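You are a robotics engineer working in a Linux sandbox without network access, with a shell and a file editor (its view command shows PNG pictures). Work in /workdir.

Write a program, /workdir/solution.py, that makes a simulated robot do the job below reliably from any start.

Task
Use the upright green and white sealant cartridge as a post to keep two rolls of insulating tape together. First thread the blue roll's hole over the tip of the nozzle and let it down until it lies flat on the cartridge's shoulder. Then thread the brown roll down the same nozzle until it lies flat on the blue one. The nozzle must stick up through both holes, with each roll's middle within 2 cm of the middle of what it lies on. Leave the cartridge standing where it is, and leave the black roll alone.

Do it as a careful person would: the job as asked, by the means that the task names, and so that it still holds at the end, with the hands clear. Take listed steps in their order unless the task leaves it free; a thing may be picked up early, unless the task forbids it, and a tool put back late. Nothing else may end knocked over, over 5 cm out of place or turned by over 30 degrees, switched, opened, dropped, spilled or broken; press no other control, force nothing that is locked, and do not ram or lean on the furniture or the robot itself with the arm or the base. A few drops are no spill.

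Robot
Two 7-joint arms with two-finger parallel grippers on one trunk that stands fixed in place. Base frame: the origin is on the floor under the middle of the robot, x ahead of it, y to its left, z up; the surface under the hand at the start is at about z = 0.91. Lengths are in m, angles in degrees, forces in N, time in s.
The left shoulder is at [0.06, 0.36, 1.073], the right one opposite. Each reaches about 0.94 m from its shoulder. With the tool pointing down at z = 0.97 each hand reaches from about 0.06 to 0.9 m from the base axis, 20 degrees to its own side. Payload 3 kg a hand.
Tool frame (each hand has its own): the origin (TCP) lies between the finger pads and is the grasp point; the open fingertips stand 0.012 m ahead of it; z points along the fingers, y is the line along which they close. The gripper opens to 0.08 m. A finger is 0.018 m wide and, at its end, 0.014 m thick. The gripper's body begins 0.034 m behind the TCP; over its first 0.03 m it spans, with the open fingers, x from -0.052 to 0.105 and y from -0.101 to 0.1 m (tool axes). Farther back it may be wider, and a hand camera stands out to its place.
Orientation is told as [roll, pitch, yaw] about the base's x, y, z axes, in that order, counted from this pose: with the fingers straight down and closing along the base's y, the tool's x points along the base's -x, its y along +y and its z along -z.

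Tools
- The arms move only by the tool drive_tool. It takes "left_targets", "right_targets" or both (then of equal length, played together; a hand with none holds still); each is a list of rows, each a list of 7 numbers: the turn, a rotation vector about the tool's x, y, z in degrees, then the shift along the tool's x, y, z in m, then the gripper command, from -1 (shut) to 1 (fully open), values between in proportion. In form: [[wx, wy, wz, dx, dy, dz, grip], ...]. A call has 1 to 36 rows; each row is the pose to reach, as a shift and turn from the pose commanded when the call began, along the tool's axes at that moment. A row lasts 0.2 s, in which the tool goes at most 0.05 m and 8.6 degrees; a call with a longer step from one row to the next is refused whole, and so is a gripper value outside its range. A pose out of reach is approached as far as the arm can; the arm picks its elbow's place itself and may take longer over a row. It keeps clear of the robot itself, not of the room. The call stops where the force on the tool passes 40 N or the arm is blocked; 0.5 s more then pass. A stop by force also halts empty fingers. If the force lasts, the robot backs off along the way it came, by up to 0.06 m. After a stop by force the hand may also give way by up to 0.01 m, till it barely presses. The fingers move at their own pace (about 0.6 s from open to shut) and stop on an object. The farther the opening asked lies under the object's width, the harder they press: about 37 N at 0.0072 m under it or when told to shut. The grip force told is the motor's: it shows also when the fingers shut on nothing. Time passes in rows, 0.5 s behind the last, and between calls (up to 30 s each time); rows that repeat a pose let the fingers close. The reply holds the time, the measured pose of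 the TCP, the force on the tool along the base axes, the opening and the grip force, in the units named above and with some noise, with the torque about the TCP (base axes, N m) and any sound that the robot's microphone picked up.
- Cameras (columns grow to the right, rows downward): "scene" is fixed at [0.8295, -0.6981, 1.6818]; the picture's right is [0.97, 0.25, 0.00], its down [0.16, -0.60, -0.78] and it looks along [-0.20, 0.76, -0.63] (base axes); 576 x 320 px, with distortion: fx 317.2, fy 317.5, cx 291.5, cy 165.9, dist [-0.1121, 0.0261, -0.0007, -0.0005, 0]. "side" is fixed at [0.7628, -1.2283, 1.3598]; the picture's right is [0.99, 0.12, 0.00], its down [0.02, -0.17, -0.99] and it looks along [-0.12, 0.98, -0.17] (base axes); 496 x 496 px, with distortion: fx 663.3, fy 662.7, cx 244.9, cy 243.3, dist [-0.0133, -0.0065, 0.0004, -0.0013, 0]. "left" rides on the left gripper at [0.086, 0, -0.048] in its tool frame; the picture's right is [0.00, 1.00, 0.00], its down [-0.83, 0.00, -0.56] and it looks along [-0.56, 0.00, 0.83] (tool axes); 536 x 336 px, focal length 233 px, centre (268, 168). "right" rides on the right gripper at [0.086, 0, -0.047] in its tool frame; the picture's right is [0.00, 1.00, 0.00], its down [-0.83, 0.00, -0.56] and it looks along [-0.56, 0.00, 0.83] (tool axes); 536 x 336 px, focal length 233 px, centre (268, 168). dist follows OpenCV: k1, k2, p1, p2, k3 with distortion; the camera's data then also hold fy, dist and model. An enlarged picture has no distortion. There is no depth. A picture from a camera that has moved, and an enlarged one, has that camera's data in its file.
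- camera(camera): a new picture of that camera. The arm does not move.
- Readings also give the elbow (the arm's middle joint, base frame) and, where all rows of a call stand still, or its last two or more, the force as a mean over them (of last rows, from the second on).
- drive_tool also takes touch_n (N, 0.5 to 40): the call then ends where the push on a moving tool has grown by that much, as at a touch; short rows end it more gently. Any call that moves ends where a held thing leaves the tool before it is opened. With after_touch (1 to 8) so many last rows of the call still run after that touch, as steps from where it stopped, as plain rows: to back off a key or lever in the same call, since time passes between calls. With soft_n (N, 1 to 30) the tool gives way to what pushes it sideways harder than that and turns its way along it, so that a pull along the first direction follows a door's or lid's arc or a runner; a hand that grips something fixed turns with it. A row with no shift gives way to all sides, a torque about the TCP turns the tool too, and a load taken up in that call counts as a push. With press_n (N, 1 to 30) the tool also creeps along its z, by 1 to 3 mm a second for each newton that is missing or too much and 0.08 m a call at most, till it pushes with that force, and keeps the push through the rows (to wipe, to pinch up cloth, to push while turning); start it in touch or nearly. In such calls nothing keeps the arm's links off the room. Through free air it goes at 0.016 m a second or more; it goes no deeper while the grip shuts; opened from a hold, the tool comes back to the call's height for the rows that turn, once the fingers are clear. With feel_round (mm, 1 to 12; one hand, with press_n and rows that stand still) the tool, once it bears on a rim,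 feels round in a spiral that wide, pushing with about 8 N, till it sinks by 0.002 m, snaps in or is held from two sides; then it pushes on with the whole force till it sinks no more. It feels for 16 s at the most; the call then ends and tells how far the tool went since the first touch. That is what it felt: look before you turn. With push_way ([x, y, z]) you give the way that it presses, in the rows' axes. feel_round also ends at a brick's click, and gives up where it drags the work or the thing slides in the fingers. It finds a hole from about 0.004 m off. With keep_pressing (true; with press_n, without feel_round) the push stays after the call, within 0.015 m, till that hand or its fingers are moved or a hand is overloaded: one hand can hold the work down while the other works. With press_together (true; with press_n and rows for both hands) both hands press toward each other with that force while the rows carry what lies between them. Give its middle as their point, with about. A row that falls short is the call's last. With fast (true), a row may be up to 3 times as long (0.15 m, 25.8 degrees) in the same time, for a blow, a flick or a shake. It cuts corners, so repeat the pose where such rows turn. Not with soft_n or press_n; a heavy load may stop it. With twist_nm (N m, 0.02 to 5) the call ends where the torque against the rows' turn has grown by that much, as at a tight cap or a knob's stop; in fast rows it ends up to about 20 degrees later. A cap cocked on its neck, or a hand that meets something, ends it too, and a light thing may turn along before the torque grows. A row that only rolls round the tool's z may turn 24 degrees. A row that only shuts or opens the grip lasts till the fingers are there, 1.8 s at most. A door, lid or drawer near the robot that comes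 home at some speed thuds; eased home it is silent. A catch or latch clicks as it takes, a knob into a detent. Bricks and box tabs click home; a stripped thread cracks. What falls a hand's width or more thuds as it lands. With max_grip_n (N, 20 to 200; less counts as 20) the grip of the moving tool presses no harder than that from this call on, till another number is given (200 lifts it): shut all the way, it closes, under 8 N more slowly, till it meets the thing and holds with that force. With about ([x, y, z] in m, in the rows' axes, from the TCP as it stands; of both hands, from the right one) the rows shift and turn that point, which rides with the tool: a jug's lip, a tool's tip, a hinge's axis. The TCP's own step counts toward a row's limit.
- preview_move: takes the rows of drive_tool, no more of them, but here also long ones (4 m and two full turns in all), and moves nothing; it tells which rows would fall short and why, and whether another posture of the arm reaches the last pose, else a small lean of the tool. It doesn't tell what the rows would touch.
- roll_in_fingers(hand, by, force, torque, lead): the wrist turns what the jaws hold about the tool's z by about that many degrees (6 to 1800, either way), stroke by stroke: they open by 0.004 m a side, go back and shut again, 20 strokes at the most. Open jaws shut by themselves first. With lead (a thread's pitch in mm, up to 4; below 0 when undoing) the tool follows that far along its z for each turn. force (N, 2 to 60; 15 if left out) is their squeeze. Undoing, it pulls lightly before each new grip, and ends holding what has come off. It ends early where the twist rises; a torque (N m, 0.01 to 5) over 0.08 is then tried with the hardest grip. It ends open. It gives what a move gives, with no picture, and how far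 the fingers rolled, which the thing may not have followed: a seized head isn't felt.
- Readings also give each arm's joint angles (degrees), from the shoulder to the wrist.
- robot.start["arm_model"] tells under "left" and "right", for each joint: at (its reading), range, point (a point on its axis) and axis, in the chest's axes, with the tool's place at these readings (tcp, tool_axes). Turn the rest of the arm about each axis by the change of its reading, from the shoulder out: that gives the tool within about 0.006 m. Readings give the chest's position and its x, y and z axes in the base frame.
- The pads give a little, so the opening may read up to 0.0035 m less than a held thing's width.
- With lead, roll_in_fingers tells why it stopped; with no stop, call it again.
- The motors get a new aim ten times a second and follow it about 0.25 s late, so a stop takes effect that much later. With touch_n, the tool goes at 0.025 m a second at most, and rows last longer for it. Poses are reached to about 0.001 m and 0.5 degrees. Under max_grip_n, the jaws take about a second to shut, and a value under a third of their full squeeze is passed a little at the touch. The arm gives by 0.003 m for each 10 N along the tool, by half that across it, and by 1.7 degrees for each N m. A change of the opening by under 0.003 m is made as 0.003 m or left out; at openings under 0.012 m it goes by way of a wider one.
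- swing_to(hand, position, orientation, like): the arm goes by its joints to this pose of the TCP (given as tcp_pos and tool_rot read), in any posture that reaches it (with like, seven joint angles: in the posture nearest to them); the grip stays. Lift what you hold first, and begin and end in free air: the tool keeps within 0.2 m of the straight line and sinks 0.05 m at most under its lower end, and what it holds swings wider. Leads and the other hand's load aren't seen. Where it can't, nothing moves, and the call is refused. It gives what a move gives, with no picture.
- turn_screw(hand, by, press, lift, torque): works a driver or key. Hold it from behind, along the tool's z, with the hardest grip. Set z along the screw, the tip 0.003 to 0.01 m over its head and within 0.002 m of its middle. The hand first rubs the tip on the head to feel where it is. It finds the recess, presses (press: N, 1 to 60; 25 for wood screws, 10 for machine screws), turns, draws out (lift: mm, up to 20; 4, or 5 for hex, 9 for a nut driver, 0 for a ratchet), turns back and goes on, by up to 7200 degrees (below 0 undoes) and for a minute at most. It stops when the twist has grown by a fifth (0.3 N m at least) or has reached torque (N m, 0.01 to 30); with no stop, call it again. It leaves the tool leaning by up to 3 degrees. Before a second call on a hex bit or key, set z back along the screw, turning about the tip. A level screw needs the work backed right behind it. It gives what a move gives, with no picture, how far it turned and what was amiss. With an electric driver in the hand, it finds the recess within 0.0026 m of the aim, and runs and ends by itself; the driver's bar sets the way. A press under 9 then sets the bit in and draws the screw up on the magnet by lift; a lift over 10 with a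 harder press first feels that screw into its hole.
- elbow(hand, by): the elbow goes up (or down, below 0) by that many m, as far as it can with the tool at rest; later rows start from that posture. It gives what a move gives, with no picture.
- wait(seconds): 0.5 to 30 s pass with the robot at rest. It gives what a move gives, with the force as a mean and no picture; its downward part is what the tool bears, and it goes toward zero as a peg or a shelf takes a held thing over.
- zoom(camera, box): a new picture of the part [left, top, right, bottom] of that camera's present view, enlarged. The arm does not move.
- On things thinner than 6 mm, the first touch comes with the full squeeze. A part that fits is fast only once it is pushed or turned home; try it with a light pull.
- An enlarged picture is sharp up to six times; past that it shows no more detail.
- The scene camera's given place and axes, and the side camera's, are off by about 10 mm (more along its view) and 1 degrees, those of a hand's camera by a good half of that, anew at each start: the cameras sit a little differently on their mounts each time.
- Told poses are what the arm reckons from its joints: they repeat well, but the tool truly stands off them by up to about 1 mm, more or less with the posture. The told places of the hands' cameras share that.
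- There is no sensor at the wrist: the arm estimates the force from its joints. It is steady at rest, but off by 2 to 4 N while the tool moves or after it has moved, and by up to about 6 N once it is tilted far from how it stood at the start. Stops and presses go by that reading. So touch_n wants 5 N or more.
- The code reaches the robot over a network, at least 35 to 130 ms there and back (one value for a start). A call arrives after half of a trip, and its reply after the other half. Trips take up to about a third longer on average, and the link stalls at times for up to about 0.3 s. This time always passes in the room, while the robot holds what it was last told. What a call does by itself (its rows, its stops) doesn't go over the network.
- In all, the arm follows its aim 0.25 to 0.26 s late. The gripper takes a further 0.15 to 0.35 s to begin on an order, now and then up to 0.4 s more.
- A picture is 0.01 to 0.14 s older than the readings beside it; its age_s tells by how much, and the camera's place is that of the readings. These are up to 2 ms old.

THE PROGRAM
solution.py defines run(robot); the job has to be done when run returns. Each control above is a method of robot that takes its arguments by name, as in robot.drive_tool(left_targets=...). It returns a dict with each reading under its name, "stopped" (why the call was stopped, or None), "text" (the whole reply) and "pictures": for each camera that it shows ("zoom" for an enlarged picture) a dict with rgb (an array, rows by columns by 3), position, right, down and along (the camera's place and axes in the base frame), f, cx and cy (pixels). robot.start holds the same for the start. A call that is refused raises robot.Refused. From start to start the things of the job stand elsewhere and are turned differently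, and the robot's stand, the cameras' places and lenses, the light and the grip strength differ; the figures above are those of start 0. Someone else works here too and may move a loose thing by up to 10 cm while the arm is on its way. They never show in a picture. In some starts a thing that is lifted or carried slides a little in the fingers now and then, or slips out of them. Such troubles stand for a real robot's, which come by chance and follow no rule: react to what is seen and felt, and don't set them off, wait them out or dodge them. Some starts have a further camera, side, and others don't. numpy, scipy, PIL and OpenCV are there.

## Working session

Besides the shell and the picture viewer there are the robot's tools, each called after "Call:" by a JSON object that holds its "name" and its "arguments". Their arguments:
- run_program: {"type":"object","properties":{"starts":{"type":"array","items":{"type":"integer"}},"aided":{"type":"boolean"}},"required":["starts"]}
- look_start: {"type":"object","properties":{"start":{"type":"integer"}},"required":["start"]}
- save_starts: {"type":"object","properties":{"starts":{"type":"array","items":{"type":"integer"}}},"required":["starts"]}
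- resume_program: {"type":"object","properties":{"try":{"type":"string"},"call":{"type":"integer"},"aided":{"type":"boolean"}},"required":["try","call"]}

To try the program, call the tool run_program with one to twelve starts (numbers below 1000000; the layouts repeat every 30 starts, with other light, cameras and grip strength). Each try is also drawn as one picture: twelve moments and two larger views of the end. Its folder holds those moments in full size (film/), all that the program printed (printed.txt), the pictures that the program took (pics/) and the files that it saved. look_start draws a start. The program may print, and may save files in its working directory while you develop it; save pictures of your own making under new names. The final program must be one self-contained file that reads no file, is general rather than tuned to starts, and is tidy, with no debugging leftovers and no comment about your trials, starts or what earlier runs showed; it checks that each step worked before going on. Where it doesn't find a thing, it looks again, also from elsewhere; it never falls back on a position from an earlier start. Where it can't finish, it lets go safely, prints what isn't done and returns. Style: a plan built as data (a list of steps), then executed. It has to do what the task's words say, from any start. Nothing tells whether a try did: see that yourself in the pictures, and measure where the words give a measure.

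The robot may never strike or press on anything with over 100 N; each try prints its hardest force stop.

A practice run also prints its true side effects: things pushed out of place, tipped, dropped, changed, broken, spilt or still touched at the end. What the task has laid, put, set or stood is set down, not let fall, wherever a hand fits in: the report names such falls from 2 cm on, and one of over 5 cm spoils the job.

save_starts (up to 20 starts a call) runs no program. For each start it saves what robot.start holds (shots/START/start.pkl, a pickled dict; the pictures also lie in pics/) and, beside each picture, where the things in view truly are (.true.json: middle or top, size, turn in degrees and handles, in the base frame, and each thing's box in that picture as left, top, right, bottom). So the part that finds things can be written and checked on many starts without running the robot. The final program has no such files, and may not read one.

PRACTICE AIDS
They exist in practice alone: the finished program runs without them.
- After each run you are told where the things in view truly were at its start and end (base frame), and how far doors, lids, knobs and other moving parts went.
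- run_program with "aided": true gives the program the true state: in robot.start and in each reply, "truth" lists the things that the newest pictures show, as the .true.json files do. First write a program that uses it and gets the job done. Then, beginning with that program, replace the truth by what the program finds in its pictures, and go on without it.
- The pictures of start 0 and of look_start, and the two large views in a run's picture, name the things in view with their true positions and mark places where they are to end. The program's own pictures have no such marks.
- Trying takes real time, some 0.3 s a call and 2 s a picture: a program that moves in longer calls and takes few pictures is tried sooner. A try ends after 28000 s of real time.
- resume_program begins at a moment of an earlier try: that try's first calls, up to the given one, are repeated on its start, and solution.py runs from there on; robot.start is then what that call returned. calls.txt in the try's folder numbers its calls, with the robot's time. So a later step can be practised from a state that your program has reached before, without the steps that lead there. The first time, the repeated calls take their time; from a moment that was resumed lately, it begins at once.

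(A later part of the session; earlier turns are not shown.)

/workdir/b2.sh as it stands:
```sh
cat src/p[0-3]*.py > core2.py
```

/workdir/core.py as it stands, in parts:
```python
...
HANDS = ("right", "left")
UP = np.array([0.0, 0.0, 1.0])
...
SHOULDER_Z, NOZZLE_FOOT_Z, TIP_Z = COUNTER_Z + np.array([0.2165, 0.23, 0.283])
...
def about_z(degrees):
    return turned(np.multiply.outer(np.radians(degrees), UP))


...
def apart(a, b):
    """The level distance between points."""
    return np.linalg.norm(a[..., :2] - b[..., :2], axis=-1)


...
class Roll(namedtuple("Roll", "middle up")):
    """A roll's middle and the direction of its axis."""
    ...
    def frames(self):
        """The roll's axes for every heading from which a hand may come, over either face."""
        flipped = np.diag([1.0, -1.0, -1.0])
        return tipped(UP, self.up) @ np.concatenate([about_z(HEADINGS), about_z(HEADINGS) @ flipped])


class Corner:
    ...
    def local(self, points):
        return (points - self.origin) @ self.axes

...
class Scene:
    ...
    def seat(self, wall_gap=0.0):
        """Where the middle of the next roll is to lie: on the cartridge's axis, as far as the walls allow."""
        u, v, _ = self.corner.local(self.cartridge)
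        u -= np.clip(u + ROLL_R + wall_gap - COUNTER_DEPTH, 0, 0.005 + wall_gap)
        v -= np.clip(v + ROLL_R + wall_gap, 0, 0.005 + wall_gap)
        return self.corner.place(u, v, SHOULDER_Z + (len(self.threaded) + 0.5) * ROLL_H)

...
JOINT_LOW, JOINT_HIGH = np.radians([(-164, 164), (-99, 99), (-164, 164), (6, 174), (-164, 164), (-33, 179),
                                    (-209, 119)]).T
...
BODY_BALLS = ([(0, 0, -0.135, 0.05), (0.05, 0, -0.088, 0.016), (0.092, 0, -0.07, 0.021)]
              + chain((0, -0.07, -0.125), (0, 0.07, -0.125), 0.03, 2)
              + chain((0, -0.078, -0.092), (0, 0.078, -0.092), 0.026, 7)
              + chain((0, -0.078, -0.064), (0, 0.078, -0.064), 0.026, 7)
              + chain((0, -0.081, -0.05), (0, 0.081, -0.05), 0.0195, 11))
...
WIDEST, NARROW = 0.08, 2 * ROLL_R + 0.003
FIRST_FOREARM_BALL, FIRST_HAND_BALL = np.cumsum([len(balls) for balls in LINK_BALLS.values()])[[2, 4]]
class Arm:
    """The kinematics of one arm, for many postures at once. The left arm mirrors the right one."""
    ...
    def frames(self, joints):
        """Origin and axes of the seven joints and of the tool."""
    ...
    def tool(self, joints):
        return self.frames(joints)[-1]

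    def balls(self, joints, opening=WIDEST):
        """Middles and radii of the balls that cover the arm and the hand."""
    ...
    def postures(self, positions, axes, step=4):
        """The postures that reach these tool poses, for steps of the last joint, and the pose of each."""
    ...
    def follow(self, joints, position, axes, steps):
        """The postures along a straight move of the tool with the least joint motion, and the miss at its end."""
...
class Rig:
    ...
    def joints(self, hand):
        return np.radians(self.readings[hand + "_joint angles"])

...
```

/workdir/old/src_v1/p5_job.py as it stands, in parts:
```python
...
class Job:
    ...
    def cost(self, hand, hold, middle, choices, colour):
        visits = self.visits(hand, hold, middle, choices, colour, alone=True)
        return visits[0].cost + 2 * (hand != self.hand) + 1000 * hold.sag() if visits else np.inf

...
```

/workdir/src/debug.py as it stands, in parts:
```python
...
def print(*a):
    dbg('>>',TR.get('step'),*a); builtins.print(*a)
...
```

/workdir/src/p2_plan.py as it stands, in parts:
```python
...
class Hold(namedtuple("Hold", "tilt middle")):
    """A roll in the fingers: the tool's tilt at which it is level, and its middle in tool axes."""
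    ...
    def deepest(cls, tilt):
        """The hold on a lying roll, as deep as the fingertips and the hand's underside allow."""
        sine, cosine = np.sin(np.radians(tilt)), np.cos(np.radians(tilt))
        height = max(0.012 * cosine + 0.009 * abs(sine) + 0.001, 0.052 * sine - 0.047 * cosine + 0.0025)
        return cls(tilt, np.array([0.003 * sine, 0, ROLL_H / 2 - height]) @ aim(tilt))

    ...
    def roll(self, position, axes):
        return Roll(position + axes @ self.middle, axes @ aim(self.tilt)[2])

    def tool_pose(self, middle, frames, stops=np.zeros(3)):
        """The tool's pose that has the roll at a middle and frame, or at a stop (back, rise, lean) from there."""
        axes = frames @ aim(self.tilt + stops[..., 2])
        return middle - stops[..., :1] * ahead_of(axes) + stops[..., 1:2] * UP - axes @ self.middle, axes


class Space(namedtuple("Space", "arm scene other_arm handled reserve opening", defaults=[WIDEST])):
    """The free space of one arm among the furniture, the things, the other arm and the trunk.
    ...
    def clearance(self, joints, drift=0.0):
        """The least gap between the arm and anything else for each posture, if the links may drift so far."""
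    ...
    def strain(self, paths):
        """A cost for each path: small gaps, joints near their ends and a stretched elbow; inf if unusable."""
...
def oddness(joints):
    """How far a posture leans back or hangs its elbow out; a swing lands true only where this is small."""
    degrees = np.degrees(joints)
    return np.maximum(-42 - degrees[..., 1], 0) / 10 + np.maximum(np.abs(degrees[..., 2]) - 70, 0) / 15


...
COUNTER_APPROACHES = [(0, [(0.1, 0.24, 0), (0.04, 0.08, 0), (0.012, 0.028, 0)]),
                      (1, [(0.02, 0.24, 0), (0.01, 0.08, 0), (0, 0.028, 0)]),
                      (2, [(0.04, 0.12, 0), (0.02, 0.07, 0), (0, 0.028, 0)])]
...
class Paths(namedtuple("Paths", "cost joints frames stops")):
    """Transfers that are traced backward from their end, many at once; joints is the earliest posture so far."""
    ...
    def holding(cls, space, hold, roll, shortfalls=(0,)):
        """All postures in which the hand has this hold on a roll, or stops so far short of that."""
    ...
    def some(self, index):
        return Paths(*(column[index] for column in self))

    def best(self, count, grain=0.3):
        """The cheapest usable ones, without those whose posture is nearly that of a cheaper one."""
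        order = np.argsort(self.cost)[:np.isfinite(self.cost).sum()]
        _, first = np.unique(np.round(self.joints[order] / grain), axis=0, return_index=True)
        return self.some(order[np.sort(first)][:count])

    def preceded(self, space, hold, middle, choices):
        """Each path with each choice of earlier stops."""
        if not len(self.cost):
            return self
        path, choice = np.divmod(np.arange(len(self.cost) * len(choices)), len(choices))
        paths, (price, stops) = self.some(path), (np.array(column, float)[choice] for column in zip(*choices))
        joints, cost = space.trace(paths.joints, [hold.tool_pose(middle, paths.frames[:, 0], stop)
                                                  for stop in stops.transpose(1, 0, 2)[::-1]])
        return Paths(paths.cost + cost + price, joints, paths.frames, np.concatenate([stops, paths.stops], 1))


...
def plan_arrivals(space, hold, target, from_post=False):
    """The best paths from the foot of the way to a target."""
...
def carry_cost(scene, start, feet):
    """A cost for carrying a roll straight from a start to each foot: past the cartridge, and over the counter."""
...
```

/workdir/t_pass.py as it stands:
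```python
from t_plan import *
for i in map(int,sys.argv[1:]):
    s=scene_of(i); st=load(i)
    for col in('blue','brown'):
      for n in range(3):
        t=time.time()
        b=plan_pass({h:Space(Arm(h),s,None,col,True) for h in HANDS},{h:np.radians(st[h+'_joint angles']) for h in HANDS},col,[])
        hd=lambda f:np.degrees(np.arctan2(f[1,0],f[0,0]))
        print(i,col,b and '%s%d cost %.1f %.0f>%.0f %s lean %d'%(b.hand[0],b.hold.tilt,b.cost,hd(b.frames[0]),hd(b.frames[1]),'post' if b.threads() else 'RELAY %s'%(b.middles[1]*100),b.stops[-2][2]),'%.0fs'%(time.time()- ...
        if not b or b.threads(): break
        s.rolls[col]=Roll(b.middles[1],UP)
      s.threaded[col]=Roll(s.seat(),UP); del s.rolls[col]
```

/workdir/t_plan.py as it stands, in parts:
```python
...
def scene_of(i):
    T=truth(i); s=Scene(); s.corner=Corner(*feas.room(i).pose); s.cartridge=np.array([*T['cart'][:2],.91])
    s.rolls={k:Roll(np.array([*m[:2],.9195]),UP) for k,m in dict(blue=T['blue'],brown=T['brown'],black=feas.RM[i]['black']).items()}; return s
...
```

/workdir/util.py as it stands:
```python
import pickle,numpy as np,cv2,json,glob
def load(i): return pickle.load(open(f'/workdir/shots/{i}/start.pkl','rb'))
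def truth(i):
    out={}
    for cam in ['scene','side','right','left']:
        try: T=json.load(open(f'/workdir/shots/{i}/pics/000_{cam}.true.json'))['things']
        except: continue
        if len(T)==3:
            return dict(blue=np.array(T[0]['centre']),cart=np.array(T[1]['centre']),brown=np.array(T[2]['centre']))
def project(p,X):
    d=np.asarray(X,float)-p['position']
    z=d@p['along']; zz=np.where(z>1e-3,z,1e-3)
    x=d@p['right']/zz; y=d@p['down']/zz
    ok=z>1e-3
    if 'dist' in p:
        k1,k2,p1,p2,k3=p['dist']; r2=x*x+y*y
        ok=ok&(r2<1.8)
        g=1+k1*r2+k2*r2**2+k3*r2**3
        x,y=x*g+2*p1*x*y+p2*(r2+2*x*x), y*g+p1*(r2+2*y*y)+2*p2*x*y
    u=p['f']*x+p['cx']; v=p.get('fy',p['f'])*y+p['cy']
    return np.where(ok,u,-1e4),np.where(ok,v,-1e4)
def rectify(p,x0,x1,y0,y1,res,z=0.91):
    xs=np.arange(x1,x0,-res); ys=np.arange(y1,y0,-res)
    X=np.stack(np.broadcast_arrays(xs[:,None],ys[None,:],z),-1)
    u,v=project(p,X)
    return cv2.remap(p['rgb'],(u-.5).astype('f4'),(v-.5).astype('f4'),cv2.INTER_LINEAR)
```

View /workdir/runs/015_start19/pics/000_scene.png

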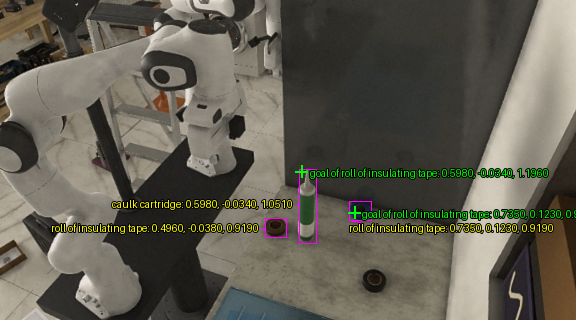

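```bash
cd /workdir && cat runs/013_start6/printed.txt | grep -v "  pic" | head -30; sed -n 1,60p feas.py; grep -n "def clearance" -A32 old/src_v1/p2_plan.py
```

```text
Setback in step 'choose': neither hand can get at the blue roll
Setback in step 'choose': neither hand can get at the blue roll
Setback in step 'choose': neither hand can get at the blue roll
Setback in step 'choose': neither hand can get at the blue roll
Setback in step 'choose': neither hand can get at the blue roll
Setback in step 'choose': neither hand can get at the blue roll
Setback in step 'choose': neither hand can get at the blue roll
Setback in step 'choose': neither hand can get at the blue roll
Setback in step 'choose': neither hand can get at the blue roll
Setback in step 'choose': neither hand can get at the blue roll
Setback in step 'choose': neither hand can get at the blue roll
Setback in step 'choose': neither hand can get at the blue roll
Setback in step 'choose': neither hand can get at the blue roll
Not done
from util import *; from kin import *; from vis import *
import sys
RM=pickle.load(open('rooms1.pkl','rb'))
def room(i):
    P=np.array(RM[i]['p']); m=np.median(P,0) if len(P) else None
    yaw=np.round(m[2]/(np.pi/4))*np.pi/4
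    # remove yaw error about the middle of the panel
    c=Corner(m[0],m[1],m[2]); mid=c.place(.3,0); c2=Corner(0,0,yaw); o=mid-c2.place(.3,0)
    return Corner(o[0],o[1],yaw)
def clear(C,r,co,cart,rolls,top=SHOULDER_Z):
    L=co.local(C); u,v,z=L[...,0],L[...,1],L[...,2]
    d=np.hypot(np.maximum(-u,0),np.maximum(-v,0))
    d=np.minimum(d,COUNTER_DEPTH-u)
    d=np.minimum(d,np.hypot(np.maximum(-u,0),np.maximum(z-np.where(v<-.44,.93,.905),0)))
    def cyl(c,R,t): return np.hypot(np.maximum(np.hypot(C[...,0]-c[0],C[...,1]-c[1])-R,0),np.maximum(z-t,0))
    d=np.minimum(d,cyl(cart,.024,top)); d=np.minimum(d,cyl(cart,.003,TIP_Z))
    for c in rolls: d=np.minimum(d,cyl(c,.034,.929))
    d=np.minimum(d,np.hypot(C[...,0]+.14,C[...,1])-.06)
    return d-r
if __name__=='__main__':
  for i in range(0,30):
    T=truth(i); co=room(i); bl=RM[i]['black']
    print(i,'cart',co.local(T['cart'])[:2].round(3),'blue',co.local(T['blue'])[:2].round(3),'brown',co.local(T['brown'])[:2].round(3))
    for h in('right','left'):
        A=Arm(h); line=''
        H=np.arange(-90,181,5.)
        for name,c,z,ths,e in(('top',T['cart'],1.215,(40,50,60,70),.006),('dn',T['cart'],1.143,(40,50,60),.006),('blue',T['blue'],.927,(20,40,50),.006),('brown',T['brown'],.927,(20,40,50),.006)):
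            line+=' | '+name
            for th in ths:
                f=np.c_[np.cos(np.radians(H)),np.sin(np.radians(H))]
                P=np.c_[c[:2]-e*f,0*H+z]
                q,ix=A.ik(P,aim(H,th+0*H),3)
                ok=(np.minimum(q-A.lo,A.hi-q)>.05).all(1); q,ix=q[ok],ix[ok]
                if len(q)==0: line+='   --  '; continue
                C,r=A.balls(q)
                d=clear(C,r,co,T['cart'],[x for x in (T['blue'],T['brown'],bl) if x is not c])
                d[:,-6:]+=.02; d[:,-12:-8]+=.01
                d=d.min(1); s=np.minimum(d,.015)+np.minimum(q[:,3],1)*.005; k=s.argmax()
                line+=' %3.0f/%3.0f'%(d[k]*1000,np.degrees(q[k,3]))
        print('   ',h[0],line)
49:    def clearance(self, joints, drift=0.0):
50-        """The least gap between the arm and anything else for each posture, if the links may drift so far."""
51-        middles, radii = self.arm.balls(joints.reshape(-1, 7), self.load)
52-        of_hand = np.arange(len(radii)) >= FIRST_HAND_BALL
53-        x, y, z = middles.transpose(2, 0, 1)
54-        u, v, _ = self.scene.corner.local(middles).transpose(2, 0, 1)
55-
56-        def outside(*overshoots):
57-            return np.sqrt(sum(np.maximum(overshoot, 0) ** 2 for overshoot in overshoots))
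58-
59-        gaps = [outside(-u, -v, v - PANEL_THICKNESS), COUNTER_DEPTH - u,
60-                outside(-u, z - COUNTER_Z) + 0.012 * of_hand, outside(-u, v + SINK_FROM_PANEL, z - SINK_Z),
61-                outside(-u - 0.1, 0.55 - v), np.hypot(x + 0.14, y) - 0.08, z - 0.8]
62-        gaps += [outside(np.hypot(x - at[0], y - at[1]) - radius, z - top) for at, radius, top in self.posts]
63-        gap = np.min(gaps, 0)
64-        far = slice(FIRST_FOREARM_BALL, None)
65-        to_mount = outside(np.hypot(x - RIGHT_SHOULDER[0], np.abs(y) + RIGHT_SHOULDER[1]), z - RIGHT_SHOULDER[2])
66-        gap[:, far] = np.minimum(gap, to_mount - 0.13)[:, far]
67-        if self.other_arm is not None:
68-            others, other_radii = self.other_arm
69-            between = cdist(middles.reshape(-1, 3), others[0]) - other_radii - 0.02
70-            gap = np.minimum(gap, between.min(1).reshape(gap.shape))
71-        return (gap - radii - drift * ~of_hand).min(1).reshape(joints.shape[:-1])
72-
73-    def overhang(self, points):
74-        """How far these points are from lying well over the counter."""
75-        return np.maximum(0.05 - self.scene.corner.local(points)[..., 0], 0)
76-
77-    def strain(self, paths):
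78-        """A cost for each path: small gaps, joints near their ends and a stretched elbow; inf if unusable."""
79-        gap = self.clearance(paths).min(1)
80-        spare = np.degrees(np.minimum(paths - JOINT_LOW, JOINT_HIGH - paths).min((1, 2)))
81-        bend = np.degrees(paths[..., 3].min(1))
```

```bash
cd /workdir && cat > t_r3.py <<'EOF'
from t_plan import *
np.set_printoptions(precision=1)
def why(sp,q):
    s=sp.scene; m,r=sp.arm.balls(q,sp.opening); m=m[0]; u,v,z=s.corner.local(m).T; x,y,_=m.T
    o=lambda *a:np.sqrt(sum(np.maximum(b,0)**2 for b in a))
    G={'panel':o(-u,-v,v-.03),'wall':.605-u,'counter':o(-u,z-.91)+.02*(np.arange(len(r))>=FIRST_HAND_BALL+len(BODY_BALLS)),'tray':o(-u,v+.445,z-.945),'cart':o(apart(m,s.cartridge)-.024,z-SHOULDER_Z),'tip':o(apart(m,s.cartridge)-.004,z-TIP_Z)}
    for c,ro in s.rolls.items():
        if c!=sp.handled: G[c]=o(apart(m,ro.middle)-.034,z-.929)
    return ' '.join('%s:%.0f(b%d)'%(k,(g-r).min()*1000,(g-r).argmin()) for k,g in G.items() if (g-r).min()<.015)
def probe(i,col,tilts,hands=HANDS,short=0,lift=0):
    s=scene_of(i); roll=s.rolls[col]
    for h in hands:
      sp=Space(Arm(h),s,None,col,True)
      for tilt in tilts:
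        H=Hold.deepest(tilt); hs=np.arange(-180,180,1.); fr=about_z(hs)
        J,pose=sp.arm.postures(*H.tool_pose(roll.middle,fr,np.array([short,lift,0])),1)
        if not len(J): print(i,h,tilt,'no ik'); continue
        spare=np.degrees(np.minimum(J-JOINT_LOW,JOINT_HIGH-J).min(1)); ok=(spare>3)&(np.degrees(J[:,3])>31)&(J[:,1]>-.8)
        if not ok.any(): print(i,h,tilt,'limits'); continue
        J,pose=J[ok],pose[ok]; gap=sp.clearance(J); k=gap.argmax(); print(i,h,tilt,'gap %.1f'%(gap[k]*1000),'head',hs[pose[k]],np.degrees(J[k]),why(sp,J[k]))
if __name__=='__main__':
    s=scene_of(6); print(s.rolls['blue'].middle*100,s.cartridge*100,s.corner.pose*100,FIRST_FOREARM_BALL,FIRST_HAND_BALL)
    probe(6,'blue',(-33,-28,-22,26,32,38,44,48,52,54,56,58,60))
EOF
python3 t_r3.py
```

```text
[88.1  4.8 92. ] [67.1 -4.  91. ] [39.7 21.1 -0. ] 14 27
6 right -33 no ik
6 right -28 no ik
6 right -22 no ik
6 right 26 no ik
6 right 32 no ik
6 right 38 limits
6 right 44 gap -47.5 head 7.0 [  48.1   95.8  -93.    32.2   86.6   43.4 -167. ] cart:-47(b22) tip:-27(b22)
6 right 48 gap -40.6 head -1.0 [  48.7   95.   -88.1   31.9   70.5   40.  -152. ] counter:8(b21) cart:-41(b22) tip:-21(b22)
6 right 52 gap -35.9 head -6.0 [  49.2   95.2  -87.    32.    60.3   38.2 -141. ] counter:-12(b21) cart:-36(b22) tip:-16(b22)
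6 right 54 gap -33.9 head -8.0 [  49.5   94.8  -85.1   32.3   54.    37.2 -136. ] counter:-19(b21) cart:-34(b22) tip:-14(b22)
6 right 56 gap -31.3 head -10.0 [  49.4   94.9  -85.5   31.9   49.8   37.4 -131. ] counter:-24(b21) cart:-31(b22) tip:-11(b22)
6 right 58 gap -29.9 head -11.0 [  50.4   94.7  -84.4   33.5   45.6   36.  -128. ] counter:-29(b21) cart:-30(b22) tip:-10(b22)
6 right 60 gap -30.9 head -13.0 [  49.4   89.1  -69.    34.2   20.8   34.  -118. ] counter:-31(b21) cart:-31(b22) tip:-11(b22)
6 left -33 gap 3.6 head 134.0 [ 47.8  90.7 -90.9  50.  116.9  68.9 -53. ] panel:6(b9) counter:4(b29) cart:5(b19)
6 left -28 gap -7.0 head 140.0 [ 45.2  90.3 -91.6  44.  109.7  69.4 -42. ] panel:-7(b9) counter:13(b29) cart:-7(b19) tip:13(b19)
6 left -22 gap -48.8 head 161.0 [ 30.5  74.4 -31.1  31.   32.4  56.8  -5. ] panel:-49(b12) cart:-20(b21) tip:0(b21)
6 left 26 gap -21.2 head -27.0 [  45.4   95.7 -103.9   43.5  114.8   71.5 -205. ] panel:-12(b9) cart:-21(b19) tip:-1(b19)
6 left 32 gap -24.4 head -26.0 [  37.7   64.6  -31.2   55.4   44.7   36.7 -205. ] panel:-23(b11) cart:-24(b21) tip:-4(b21)
6 left 38 gap -10.7 head -49.0 [ 46.4  77.1 -64.4  53.3  98.4  56.8 116. ] panel:-11(b24)
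6 left 44 gap -8.5 head -41.0 [ 46.4  69.4 -49.4  60.1  91.7  40.8 115. ] panel:-8(b24) cart:8(b21)
6 left 48 gap -3.8 head -36.0 [ 53.7  76.5 -63.4  63.2 109.1  41.7 116. ] panel:-4(b24) cart:-3(b21)
6 left 52 gap -4.7 head -34.0 [ 48.   68.  -45.3  63.3 101.3  29.  109. ] panel:-5(b24) cart:-3(b21)
6 left 54 gap -4.7 head -33.0 [ 47.4  67.2 -43.   63.4 103.5  26.2 106. ] panel:-5(b24) cart:-2(b21)
6 left 56 gap -4.4 head -32.0 [ 49.6  68.7 -46.9  63.8 110.2  26.5 104. ] panel:-4(b24) cart:-3(b21)
6 left 58 gap -3.8 head -31.0 [ 51.2  70.  -49.7  64.1 116.   26.3 102. ] panel:-4(b24) cart:-3(b21)
6 left 60 gap -2.4 head -29.0 [ 47.6  66.8 -41.   62.7 114.8  19.7  97. ] panel:-2(b11) cart:-2(b21)
```

```bash
cd /workdir && cat > t_r4.py <<'EOF'
from t_r3 import *
hd=lambda f:np.degrees(np.arctan2(f[...,1,0],f[...,0,0]))
s=scene_of(24); print({k:r.middle*100 for k,r in s.rolls.items()},s.cartridge*100,s.corner.pose*100)
for h in HANDS:
  for tilt in (42,52):
    sp=Space(Arm(h),s,None,'blue',True); H=Hold.deepest(tilt)
    P=Paths.holding(sp._replace(opening=NARROW),H,Roll(s.seat(),UP),(0,.003)); print(h,tilt,'holding',np.isfinite(P.cost).sum(),np.unique(hd(P.frames[np.isfinite(P.cost),0])//20*20))
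    P=P.best(200,.08); print('  best200',np.unique(hd(P.frames[:,0])//20*20,return_counts=True))
    a=plan_arrivals(sp,H,s.seat())
    if len(a.cost):
        feet=H.roll(*sp.arm.tool(a.joints)).middle
        for k in range(0,len(a.cost),6): print('   %.1f'%a.cost[k],'%.0f'%hd(a.frames[k,0]),np.degrees(a.joints[k]),s.corner.local(feet[k])*100,carry_cost(s,s.rolls['blue'].middle,feet)[k].round(1))
EOF
python3 t_r4.py
```

```text
{'blue': array([46.2, 64.3, 92. ]), 'brown': array([59.8, 66.3, 92. ]), 'black': array([72.2, 58.4, 92. ])} [58.8 52.3 91. ] [33.8 63.5 78.5]
right 42 holding 0 []
  best200 (array([], dtype=float64), array([], dtype=int64))
right 52 holding 0 []
  best200 (array([], dtype=float64), array([], dtype=int64))
left 42 holding 9613 [-180. -160. -140. -120. -100.  -80.  -60.  -40.  -20.    0.   20.   40.   60.   80.  100.  120.  140.  160.]
  best200 (array([-140., -120., -100.,  -80.,  100.,  120.,  140.,  160.]), array([ 8, 30, 26,  1, 25, 47, 54,  9]))
   5.5 108 [-16.4  20.3  22.2 111.7 -47.2  76.3 -43.8] [  5.6 -33.6  95.4] inf
   5.6 110 [ 20.9  21.1 -19.  110.8 -33.8  70.6 -50.3] [  6.  -33.8  95.4] inf
   5.7 125 [-35.5  38.2  47.4  94.3 -53.3  97.7 -29.7] [  8.2 -34.5  95.4] inf
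   5.8 125 [-42.4  44.5  58.4  93.5 -60.1 103.3 -26.7] [  8.2 -34.5  95.5] inf
   5.8 125 [ 34.9  34.5 -39.8  98.  -14.1  78.  -53.2] [  8.2 -34.5  95.4] inf
   5.9 128 [ 36.3  37.4 -43.   95.7 -10.4  79.6 -54. ] [  8.6 -34.6  95.4] inf
   6.0 132 [ 37.3  42.5 -47.5  90.9  -3.9  83.4 -54.8] [  9.4 -34.6  95.4] inf
   6.9 -100 [  3.5  47.1 -53.5  84.8  55.8 107.   23.1] [ 17.1 -20.5  95.4] 0.4
   7.3 118 [-28.1  24.4  36.9  99.7 -46.3  92.1 -40.9] [  7.1 -34.2 101.4] inf
   7.4 105 [ 54.6  20.1 -54.8 113.9 -26.   68.3 -62.5] [  5.3 -33.4 101.5] inf
left 52 holding 10649 [-180. -160. -140. -120. -100.  -80.  -60.  -40.  -20.    0.   20.   40.   60.   80.  100.  120.  140.  160.]
  best200 (array([-140., -120., -100.,  -80.,   80.,  100.,  120.,  140.,  160.]), array([ 2, 20, 31, 15,  1, 28, 48, 52,  3]))
   4.0 100 [ 12.5  18.2  -5.9 116.6 -50.   73.3 -45.8] [  4.6 -33.   95.4] inf
   4.2 110 [ 13.6  24.3  -8.2 107.1 -42.9  80.2 -44.7] [  6.  -33.8  95.4] inf
   4.3 115 [ -9.3  28.4  17.7 101.  -49.   90.3 -38.6] [  6.7 -34.1  95.4] inf
   4.4 120 [ 45.2  41.2 -49.4  98.7 -15.3  79.2 -57.1] [  7.4 -34.3  95.5] inf
   4.5 123 [ 36.1  38.1 -39.   95.5 -20.5  83.3 -52.1] [  7.8 -34.4  95.4] inf
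   4.6 128 [ 42.3  47.4 -51.1  90.4  -8.3  86.  -57.3] [  8.6 -34.6  95.4] inf
   4.8 132 [ 35.4  47.5 -45.   84.4  -9.4  91.5 -53.4] [  9.4 -34.6  95.4] inf
   5.6 102 [ 43.9  18.  -39.8 113.7 -39.5  74.5 -55. ] [  4.9 -33.2 101.4] inf
   5.6 105 [-32.4  21.9  44.9 108.8 -58.2  92.6 -42.8] [  5.3 -33.4 101.4] inf
   5.7 110 [ 12.9  24.2  -7.4 107.1 -43.1  80.4 -44.5] [  6.  -33.8  95.4] inf
```

```bash
cd /workdir && python3 - <<'EOF'
p='src/p2_plan.py'; s=open(p).read()
old=s[s.index('    def best(self, count'):s.index('    def preceded(')]
new='''    def best(self, count, grain=0.3):
        """The cheapest usable ones from all headings, without those whose posture is nearly that of a cheaper one."""
        order = np.argsort(self.cost)[:np.isfinite(self.cost).sum()]
        _, first = np.unique(np.round(self.joints[order] / grain), axis=0, return_index=True)
        paths = self.some(order[np.sort(first)])
        sector = np.arctan2(paths.frames[:, 0, 1, 0], paths.frames[:, 0, 0, 0]) // 0.5
        rank = np.cumsum(sector[:, None] == np.unique(sector), 0)[sector[:, None] == np.unique(sector)]
        return paths.some(np.argsort(paths.cost + 40 * rank / count)[:count])

'''
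s=s.replace(old,new); open(p,'w').write(s)
EOF
sh b2.sh; python3 t_pass.py 24 1 0 &
cat > t_r5.py <<'EOF'
from t_r3 import *
s=scene_of(19); print({k:r.middle*100 for k,r in s.rolls.items()},s.cartridge*100,s.corner.pose*100)
probe(19,'blue',(-33,-28,-22,-14,14,22,30,38,42,46,52,56))
for lift in (.028,.08): print(lift); probe(19,'blue',(-33,-28,-22),('right',),0,lift)
EOF
python3 t_r5.py; wait
```

```text
24 blue l52 cost 19.6 78>28 post lean 0 7s
{'blue': array([73.5, 12.3, 92. ]), 'brown': array([49.6, -3.8, 92. ]), 'black': array([ 84. , -13.4,  92. ])} [59.8 -3.4 91. ] [45.3 15.9 -0. ]
19 right -33 gap 3.6 head -72.0 [ 42.5  74.8 -46.6  33.4  78.4  82.6 -94. ] panel:11(b61) counter:4(b29) cart:7(b22)
19 right -28 gap 6.3 head -73.0 [ 28.1  68.4   4.8  35.1  24.1  71.7 -84. ] panel:12(b61) counter:13(b29) cart:6(b22) tip:7(b17)
19 right -22 gap 5.2 head -76.0 [ 23.9  69.5  20.9  34.4   1.6  70.9 -74. ] panel:6(b57) cart:5(b22) tip:15(b17)
19 right -14 gap -2.6 head -90.0 [ 18.2  71.4  42.3  37.4 -29.5  70.8 -50. ] panel:-3(b57) cart:3(b22)
19 right 14 gap -15.8 head 90.0 [ 41.8  67.9 -23.9  36.9  35.7  71.9 114. ] panel:-16(b29) cart:4(b22)
19 right 22 gap -21.0 head 71.0 [ 67.6  84.6 -86.1  58.9 103.   79.4 116. ] panel:-21(b29) cart:-12(b22) tip:8(b22)
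19 right 30 gap -21.0 head 90.0 [ 61.3  76.5 -71.3  56.1  98.5  79.2  94. ] panel:-21(b29) cart:-20(b22) tip:-0(b22)
19 right 38 gap -10.6 head 109.0 [  47.4   94.5 -106.5   37.4  144.1   99.5   88. ] panel:-11(b29) cart:-10(b17) tip:10(b17)
19 right 42 gap -3.4 head 106.0 [ 47.8  74.5 -55.9  44.   96.3  84.8  80. ] panel:-3(b29) cart:3(b17) tip:4(b17)
19 right 46 gap -0.9 head 103.0 [ 50.2  72.3 -54.9  50.7  99.5  83.1  78. ] panel:4(b29) cart:-0(b22) tip:-1(b17)
19 right 52 gap -8.7 head 99.0 [ 54.7  73.1 -60.1  58.3 111.2  84.1  76. ] cart:-9(b18) tip:-8(b17)
19 right 56 gap -4.6 head 111.0 [  4.3  93.2  89.9  34.6 -36.5  73.7  98. ] panel:9(b62) cart:-5(b19)
19 left -33 gap -8.6 head -126.0 [ 53.1  41.6 -34.2  92.6 -14.8  46.7  91. ] panel:-8(b14) counter:4(b29) cart:-9(b21) tip:11(b21)
19 left -28 gap -13.4 head -128.0 [ 53.3  41.3 -35.4  93.   -6.9  45.6  83. ] panel:-13(b56) counter:13(b29) cart:-12(b21) tip:8(b21)
19 left -22 gap -19.0 head -128.0 [ 52.4  41.6 -35.7  91.8   1.8  47.3  76. ] panel:-19(b14) cart:-19(b21) tip:1(b21)
19 left -14 gap -21.3 head -80.0 [ 49.1  50.7 -39.8  74.4  18.5  71.  112. ] panel:-21(b14) cart:-21(b21) tip:-2(b19)
19 left 14 gap -20.8 head 107.0 [ 48.7  52.1 -40.7  72.   20.5  73.8 -62. ] panel:-20(b14) cart:-21(b19) tip:-3(b19)
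19 left 22 gap -21.0 head 50.0 [  55.1   42.5  -39.    92.5    5.4   46.3 -108. ] panel:-21(b29) cart:-21(b21) tip:-1(b21)
19 left 30 gap -17.2 head 49.0 [-121.5  -43.1  138.7   95.    -3.4   42.4 -101. ] panel:-17(b29) cart:-11(b21) tip:9(b21)
19 left 38 gap -16.2 head 61.0 [ 47.3  41.9 -25.8  87.8 -26.   55.2 -76. ] panel:-15(b14) cart:-16(b21) tip:4(b21)
19 left 42 gap -20.4 head 63.0 [-136.   -42.3  159.5   85.6  -33.4   59.7  -70. ] panel:-17(b14) cart:-20(b24) tip:-0(b24)
19 left 46 gap -25.3 head 94.0 [ 56.6  93.7 -99.6  44.4  54.  104.9 -81. ] panel:4(b29) cart:-25(b20) tip:-5(b20)
19 left 52 gap -25.0 head 93.0 [ 53.5  93.6 -98.4  36.9  48.2 107.  -79. ] cart:-25(b20) tip:-5(b20)
19 left 56 gap -24.8 head 33.0 [  82.5   63.1  -66.5  108.8    2.4   16.  -104. ] panel:-25(b39) counter:-9(b21) cart:-25(b24) tip:-5(b24) brown:6(b21)
0.028
19 right -33 gap 8.3 head -72.0 [  46.6   90.4 -105.1   33.5  136.2   98.8  -89. ] panel:11(b61) cart:8(b22)
19 right -28 gap 5.0 head -74.0 [ 27.8  66.2   5.5  35.3  23.2  73.  -82. ] panel:12(b61) cart:5(b22) tip:7(b17)
19 right -22 gap 5.8 head -77.0 [ 19.9  70.6  35.8  32.3 -13.2  73.9 -69. ] panel:6(b57) cart:6(b22) tip:9(b17)
0.08
19 right -33 gap 14.1 head -76.0 [  49.2   87.3 -106.1   38.   134.9  101.1  -85. ] panel:14(b61)
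19 right -28 gap 13.3 head -80.0 [ 51.9  82.4 -94.9  38.4 117.2  96.5 -83. ] panel:13(b57) tip:13(b22)
19 right -22 gap 7.0 head -90.0 [ 44.7  59.6 -30.6  44.1  47.4  73.2 -71. ] panel:7(b57) cart:15(b22) tip:8(b22)
24 brown l42 cost 33.6 -110>-98 post lean 0 22s
1 blue l52 cost 14.1 75>28 post lean 0 9s
1 brown r0 cost 11.4 -123>-108 RELAY [53. -8. 92.] lean 0 16s
1 brown l52 cost 11.4 35>35 post lean 0 9s
0 blue r52 cost 22.1 55>30 post lean 9 6s
0 brown r52 cost 16.7 -50>30 post lean 9 4s
```

```bash
cd /workdir && cat > t_r6.py <<'EOF'
from t_r3 import *
hd=lambda f:np.degrees(np.arctan2(f[...,1,0],f[...,0,0]))
def go(i,h,tilt,step):
    s=scene_of(i); sp=Space(Arm(h),s,None,'blue',True); H=Hold.deepest(tilt); roll=s.rolls['blue']
    fr=about_z(np.arange(-180,180,step/2.)); J,pose=sp.arm.postures(*H.tool_pose(roll.middle,fr),step); c=sp.strain(J[:,None])+oddness(J)
    print(i,h,tilt,step,np.isfinite(c).sum())
    for k in np.argsort(c)[:3]:
        if not np.isfinite(c[k]): break
        print(' %.1f'%c[k],hd(fr[pose[k]]).round(),np.degrees(J[k]),why(sp,J[k]))
        for ch in COUNTER_APPROACHES[1:]:
            q=J[k]
            for st in ch[1][::-1]:
                P,m=sp.arm.follow(q,*H.tool_pose(roll.middle,fr[pose[k]],np.array(st,float)),6); q=P[0,-1]; print('      ',st,np.degrees(q),why(sp,q),'%.1f'%(m[0]*1000))
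go(19,'right',-28,4); go(19,'right',-28,1); go(6,'left',-33,1)
EOF
python3 t_r6.py
```

```text
19 right -28 4 6
 11.5 -74.0 [ 30.6  67.   -1.8  37.5  30.6  71.  -85. ] panel:12(b61) counter:13(b29) cart:4(b22) tip:12(b17)
       (0, 0.028, 0) [ 30.4  66.4  -1.9  34.7  30.1  74.1 -83.4] panel:12(b61) cart:4(b22) tip:11(b17) 0.0
       (0.01, 0.08, 0) [ 27.1  65.7   6.8  28.7  21.3  79.5 -79.5] tip:14(b18) 2.0
       (0.02, 0.24, 0) [  4.8  25.1  21.3  75.9  14.8  75.1 -82.4]  465.3
       (0, 0.028, 0) [ 30.4  66.4  -1.9  34.7  30.1  74.1 -83.4] panel:12(b61) cart:4(b22) tip:11(b17) 0.0
       (0.02, 0.07, 0) [ 29.1  64.4  -2.   32.1  29.8  78.6 -82.4] tip:9(b18) 0.0
       (0.04, 0.12, 0) [ 25.1  67.8   8.9  19.3  19.   87.1 -77.9]  18.3
 13.1 -74.0 [ 39.2  69.9 -27.4  35.3  54.9  76.3 -89. ] panel:12(b61) counter:13(b29) cart:3(b22)
       (0, 0.028, 0) [ 38.3  69.4 -27.6  32.1  54.3  79.1 -86.9] panel:12(b61) cart:4(b22) 0.0
       (0.01, 0.08, 0) [ 34.3  69.2 -23.6  23.9  49.8  84.7 -82.6]  5.3
       (0.02, 0.24, 0) [ 35.   44.7 -15.2  45.9  38.2  86.7 -82.8]  50.7
       (0, 0.028, 0) [ 38.3  69.4 -27.6  32.1  54.3  79.1 -86.9] panel:12(b61) cart:4(b22) 0.0
       (0.02, 0.07, 0) [ 36.1  67.8 -27.8  28.7  53.6  83.5 -85.3]  0.0
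       (0.04, 0.12, 0) [ 30.6  66.8 -17.3  21.6  43.6  88.3 -81.4]  7.9
 13.2 -76.0 [ 25.7  64.8  10.7  42.6  18.9  66.4 -81. ] panel:13(b57) counter:13(b29) cart:1(b22) tip:6(b17)
       (0, 0.028, 0) [ 25.7  63.6  10.6  40.7  18.6  69.1 -79.8] panel:13(b57) cart:2(b22) tip:6(b17) 0.0
       (0.01, 0.08, 0) [ 25.4  62.8  10.6  34.7  18.   75.7 -77.7] tip:13(b18) 0.0
       (0.02, 0.24, 0) [ 27.6  71.   23.5  -1.2   1.5 102.1 -67.5]  45.6
       (0, 0.028, 0) [ 25.7  63.6  10.6  40.7  18.6  69.1 -79.8] panel:13(b57) cart:2(b22) tip:6(b17) 0.0
       (0.02, 0.07, 0) [ 24.5  60.5  10.6  40.2  18.6  73.  -79.3] tip:7(b18) 0.0
       (0.04, 0.12, 0) [ 23.9  62.1  10.7  30.   17.8  81.4 -77.2]  0.1
19 right -28 1 103
 10.7 -74.0 [ 27.1  66.9   7.5  38.1  21.7  69.6 -83. ] panel:12(b61) counter:13(b29) cart:5(b22) tip:6(b17)
       (0, 0.028, 0) [ 27.2  66.2   7.4  35.4  21.4  72.7 -81.6] panel:12(b61) cart:5(b22) tip:6(b17) 0.0
       (0.01, 0.08, 0) [ 26.4  71.3  11.5  19.1  16.3  83.4 -77.3] tip:4(b18) 2.1
       (0.02, 0.24, 0) [ 16.   45.3  20.7  48.   10.4  81.2 -74. ]  167.0
       (0, 0.028, 0) [ 27.2  66.2   7.4  35.4  21.4  72.7 -81.6] panel:12(b61) cart:5(b22) tip:6(b17) 0.0
       (0.02, 0.07, 0) [ 26.   64.2   7.4  33.   21.1  77.3 -80.8] tip:5(b18) 0.0
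       (0.04, 0.12, 0) [ 24.9  70.4  11.5  14.9  16.2  88.8 -76.9]  5.0
 10.8 -73.0 [ 28.1  68.4   4.8  35.1  24.1  71.7 -84. ] panel:12(b61) counter:13(b29) cart:6(b22) tip:7(b17)
       (0, 0.028, 0) [ 28.1  68.7   4.9  30.7  23.5  75.5 -82.3] panel:12(b61) cart:7(b22) tip:7(b17) 0.0
       (0.01, 0.08, 0) [ 23.4  67.7  20.   26.8   8.7  80.2 -77.8] tip:4(b18) 13.4
       (0.02, 0.24, 0) [  70.   145.7   18.7 -152.8  -15.9  172.4  -66.4]  51.4
       (0, 0.028, 0) [ 28.1  68.7   4.9  30.7  23.5  75.5 -82.3] panel:12(b61) cart:7(b22) tip:7(b17) 0.0
       (0.02, 0.07, 0) [ 25.9  66.3   8.4  29.1  20.   79.4 -81. ] tip:2(b18) 1.0
       (0.04, 0.12, 0) [ 26.9  82.6  17.8  -7.5   8.6  99.  -74.8] tip:-3(b20) 6.6
 10.8 -74.0 [ 25.9  66.3  10.5  39.5  18.9  68.5 -82. ] panel:13(b61) counter:13(b29) cart:4(b22) tip:5(b17)
       (0, 0.028, 0) [ 26.   65.5  10.4  37.1  18.6  71.5 -80.7] panel:13(b61) cart:4(b22) tip:5(b17) 0.0
       (0.01, 0.08, 0) [ 25.6  67.3  12.1  26.5  16.2  79.9 -77.7] tip:8(b18) 1.9
       (0.02, 0.24, 0) [ 24.2  64.7  24.4  11.6   2.5  97.  -69.4]  58.7
       (0, 0.028, 0) [ 26.   65.5  10.4  37.1  18.6  71.5 -80.7] panel:13(b61) cart:4(b22) tip:5(b17) 0.0
       (0.02, 0.07, 0) [ 24.8  63.   10.4  35.5  18.5  75.8 -80.1] tip:4(b18) 0.0
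       (0.04, 0.12, 0) [ 21.7  62.6  17.8  30.1  11.4  81.7 -77.3]  4.4
6 left -33 1 32
 11.6 134.0 [ 48.   89.2 -88.   50.1 113.8  67.5 -53. ] panel:6(b11) counter:4(b29) cart:3(b19)
       (0, 0.028, 0) [ 47.9  87.2 -89.1  50.1 112.8  69.5 -52.1] panel:7(b10) cart:5(b19) 0.0
       (0.01, 0.08, 0) [ 49.6  83.4 -91.1  53.3 110.9  73.6 -52.2] panel:2(b24) 0.0
       (0.02, 0.24, 0) [ 29.6  72.5 -96.1  20.3 108.9  81.8 -35.4] panel:-62(b12) 1.2
       (0, 0.028, 0) [ 47.9  87.2 -89.1  50.1 112.8  69.5 -52.1] panel:7(b10) cart:5(b19) 0.0
       (0.02, 0.07, 0) [ 52.2  83.6 -90.5  58.2 111.3  73.7 -54.7] panel:-5(b24) 0.0
       (0.04, 0.12, 0) [ 54.7  79.8 -92.9  63.  109.1  78.  -55.8] panel:-18(b24) 0.0
 11.7 134.0 [ 47.5  88.7 -87.3  49.6 113.4  67.7 -54. ] panel:3(b11) counter:4(b29) cart:5(b19)
       (0, 0.028, 0) [ 47.5  86.8 -88.4  49.6 112.4  69.6 -53.1] panel:5(b11) cart:7(b19) 0.0
       (0.01, 0.08, 0) [ 49.1  82.9 -90.4  52.8 110.5  73.8 -53.1] panel:0(b24) 0.0
       (0.02, 0.24, 0) [ 38.7  72.5 -97.   35.2 108.1  83.9 -42.4] panel:-29(b9) 2.4
       (0, 0.028, 0) [ 47.5  86.8 -88.4  49.6 112.4  69.6 -53.1] panel:5(b11) cart:7(b19) 0.0
       (0.02, 0.07, 0) [ 51.7  83.1 -89.8  57.7 110.9  73.9 -55.7] panel:-6(b24) 0.0
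       (0.04, 0.12, 0) [ 54.2  79.3 -92.2  62.5 108.8  78.1 -56.7] panel:-20(b24) 0.0
 12.0 133.0 [ 47.4  90.3 -90.3  49.5 116.5  69.1 -54. ] panel:5(b9) counter:4(b29) cart:6(b19)
       (0, 0.028, 0) [ 47.3  88.3 -91.4  49.5 115.5  71.1 -53.1] panel:3(b9) cart:8(b19) 0.0
       (0.01, 0.08, 0) [ 48.9  84.5 -93.3  52.7 113.6  75.3 -53.2] panel:-1(b24) 0.0
       (0.02, 0.24, 0) [ 35.7  73.3 -99.2  30.7 111.3  84.2 -40.9] panel:-41(b12) 3.5
       (0, 0.028, 0) [ 47.3  88.3 -91.4  49.5 115.5  71.1 -53.1] panel:3(b9) cart:8(b19) 0.0
       (0.02, 0.07, 0) [ 51.5  84.9 -92.7  57.7 114.   75.5 -55.7] panel:-7(b24) 0.0
       (0.04, 0.12, 0) [ 53.9  81.2 -95.   62.4 111.9  80.  -56.7] panel:-21(b24) 0.0
```

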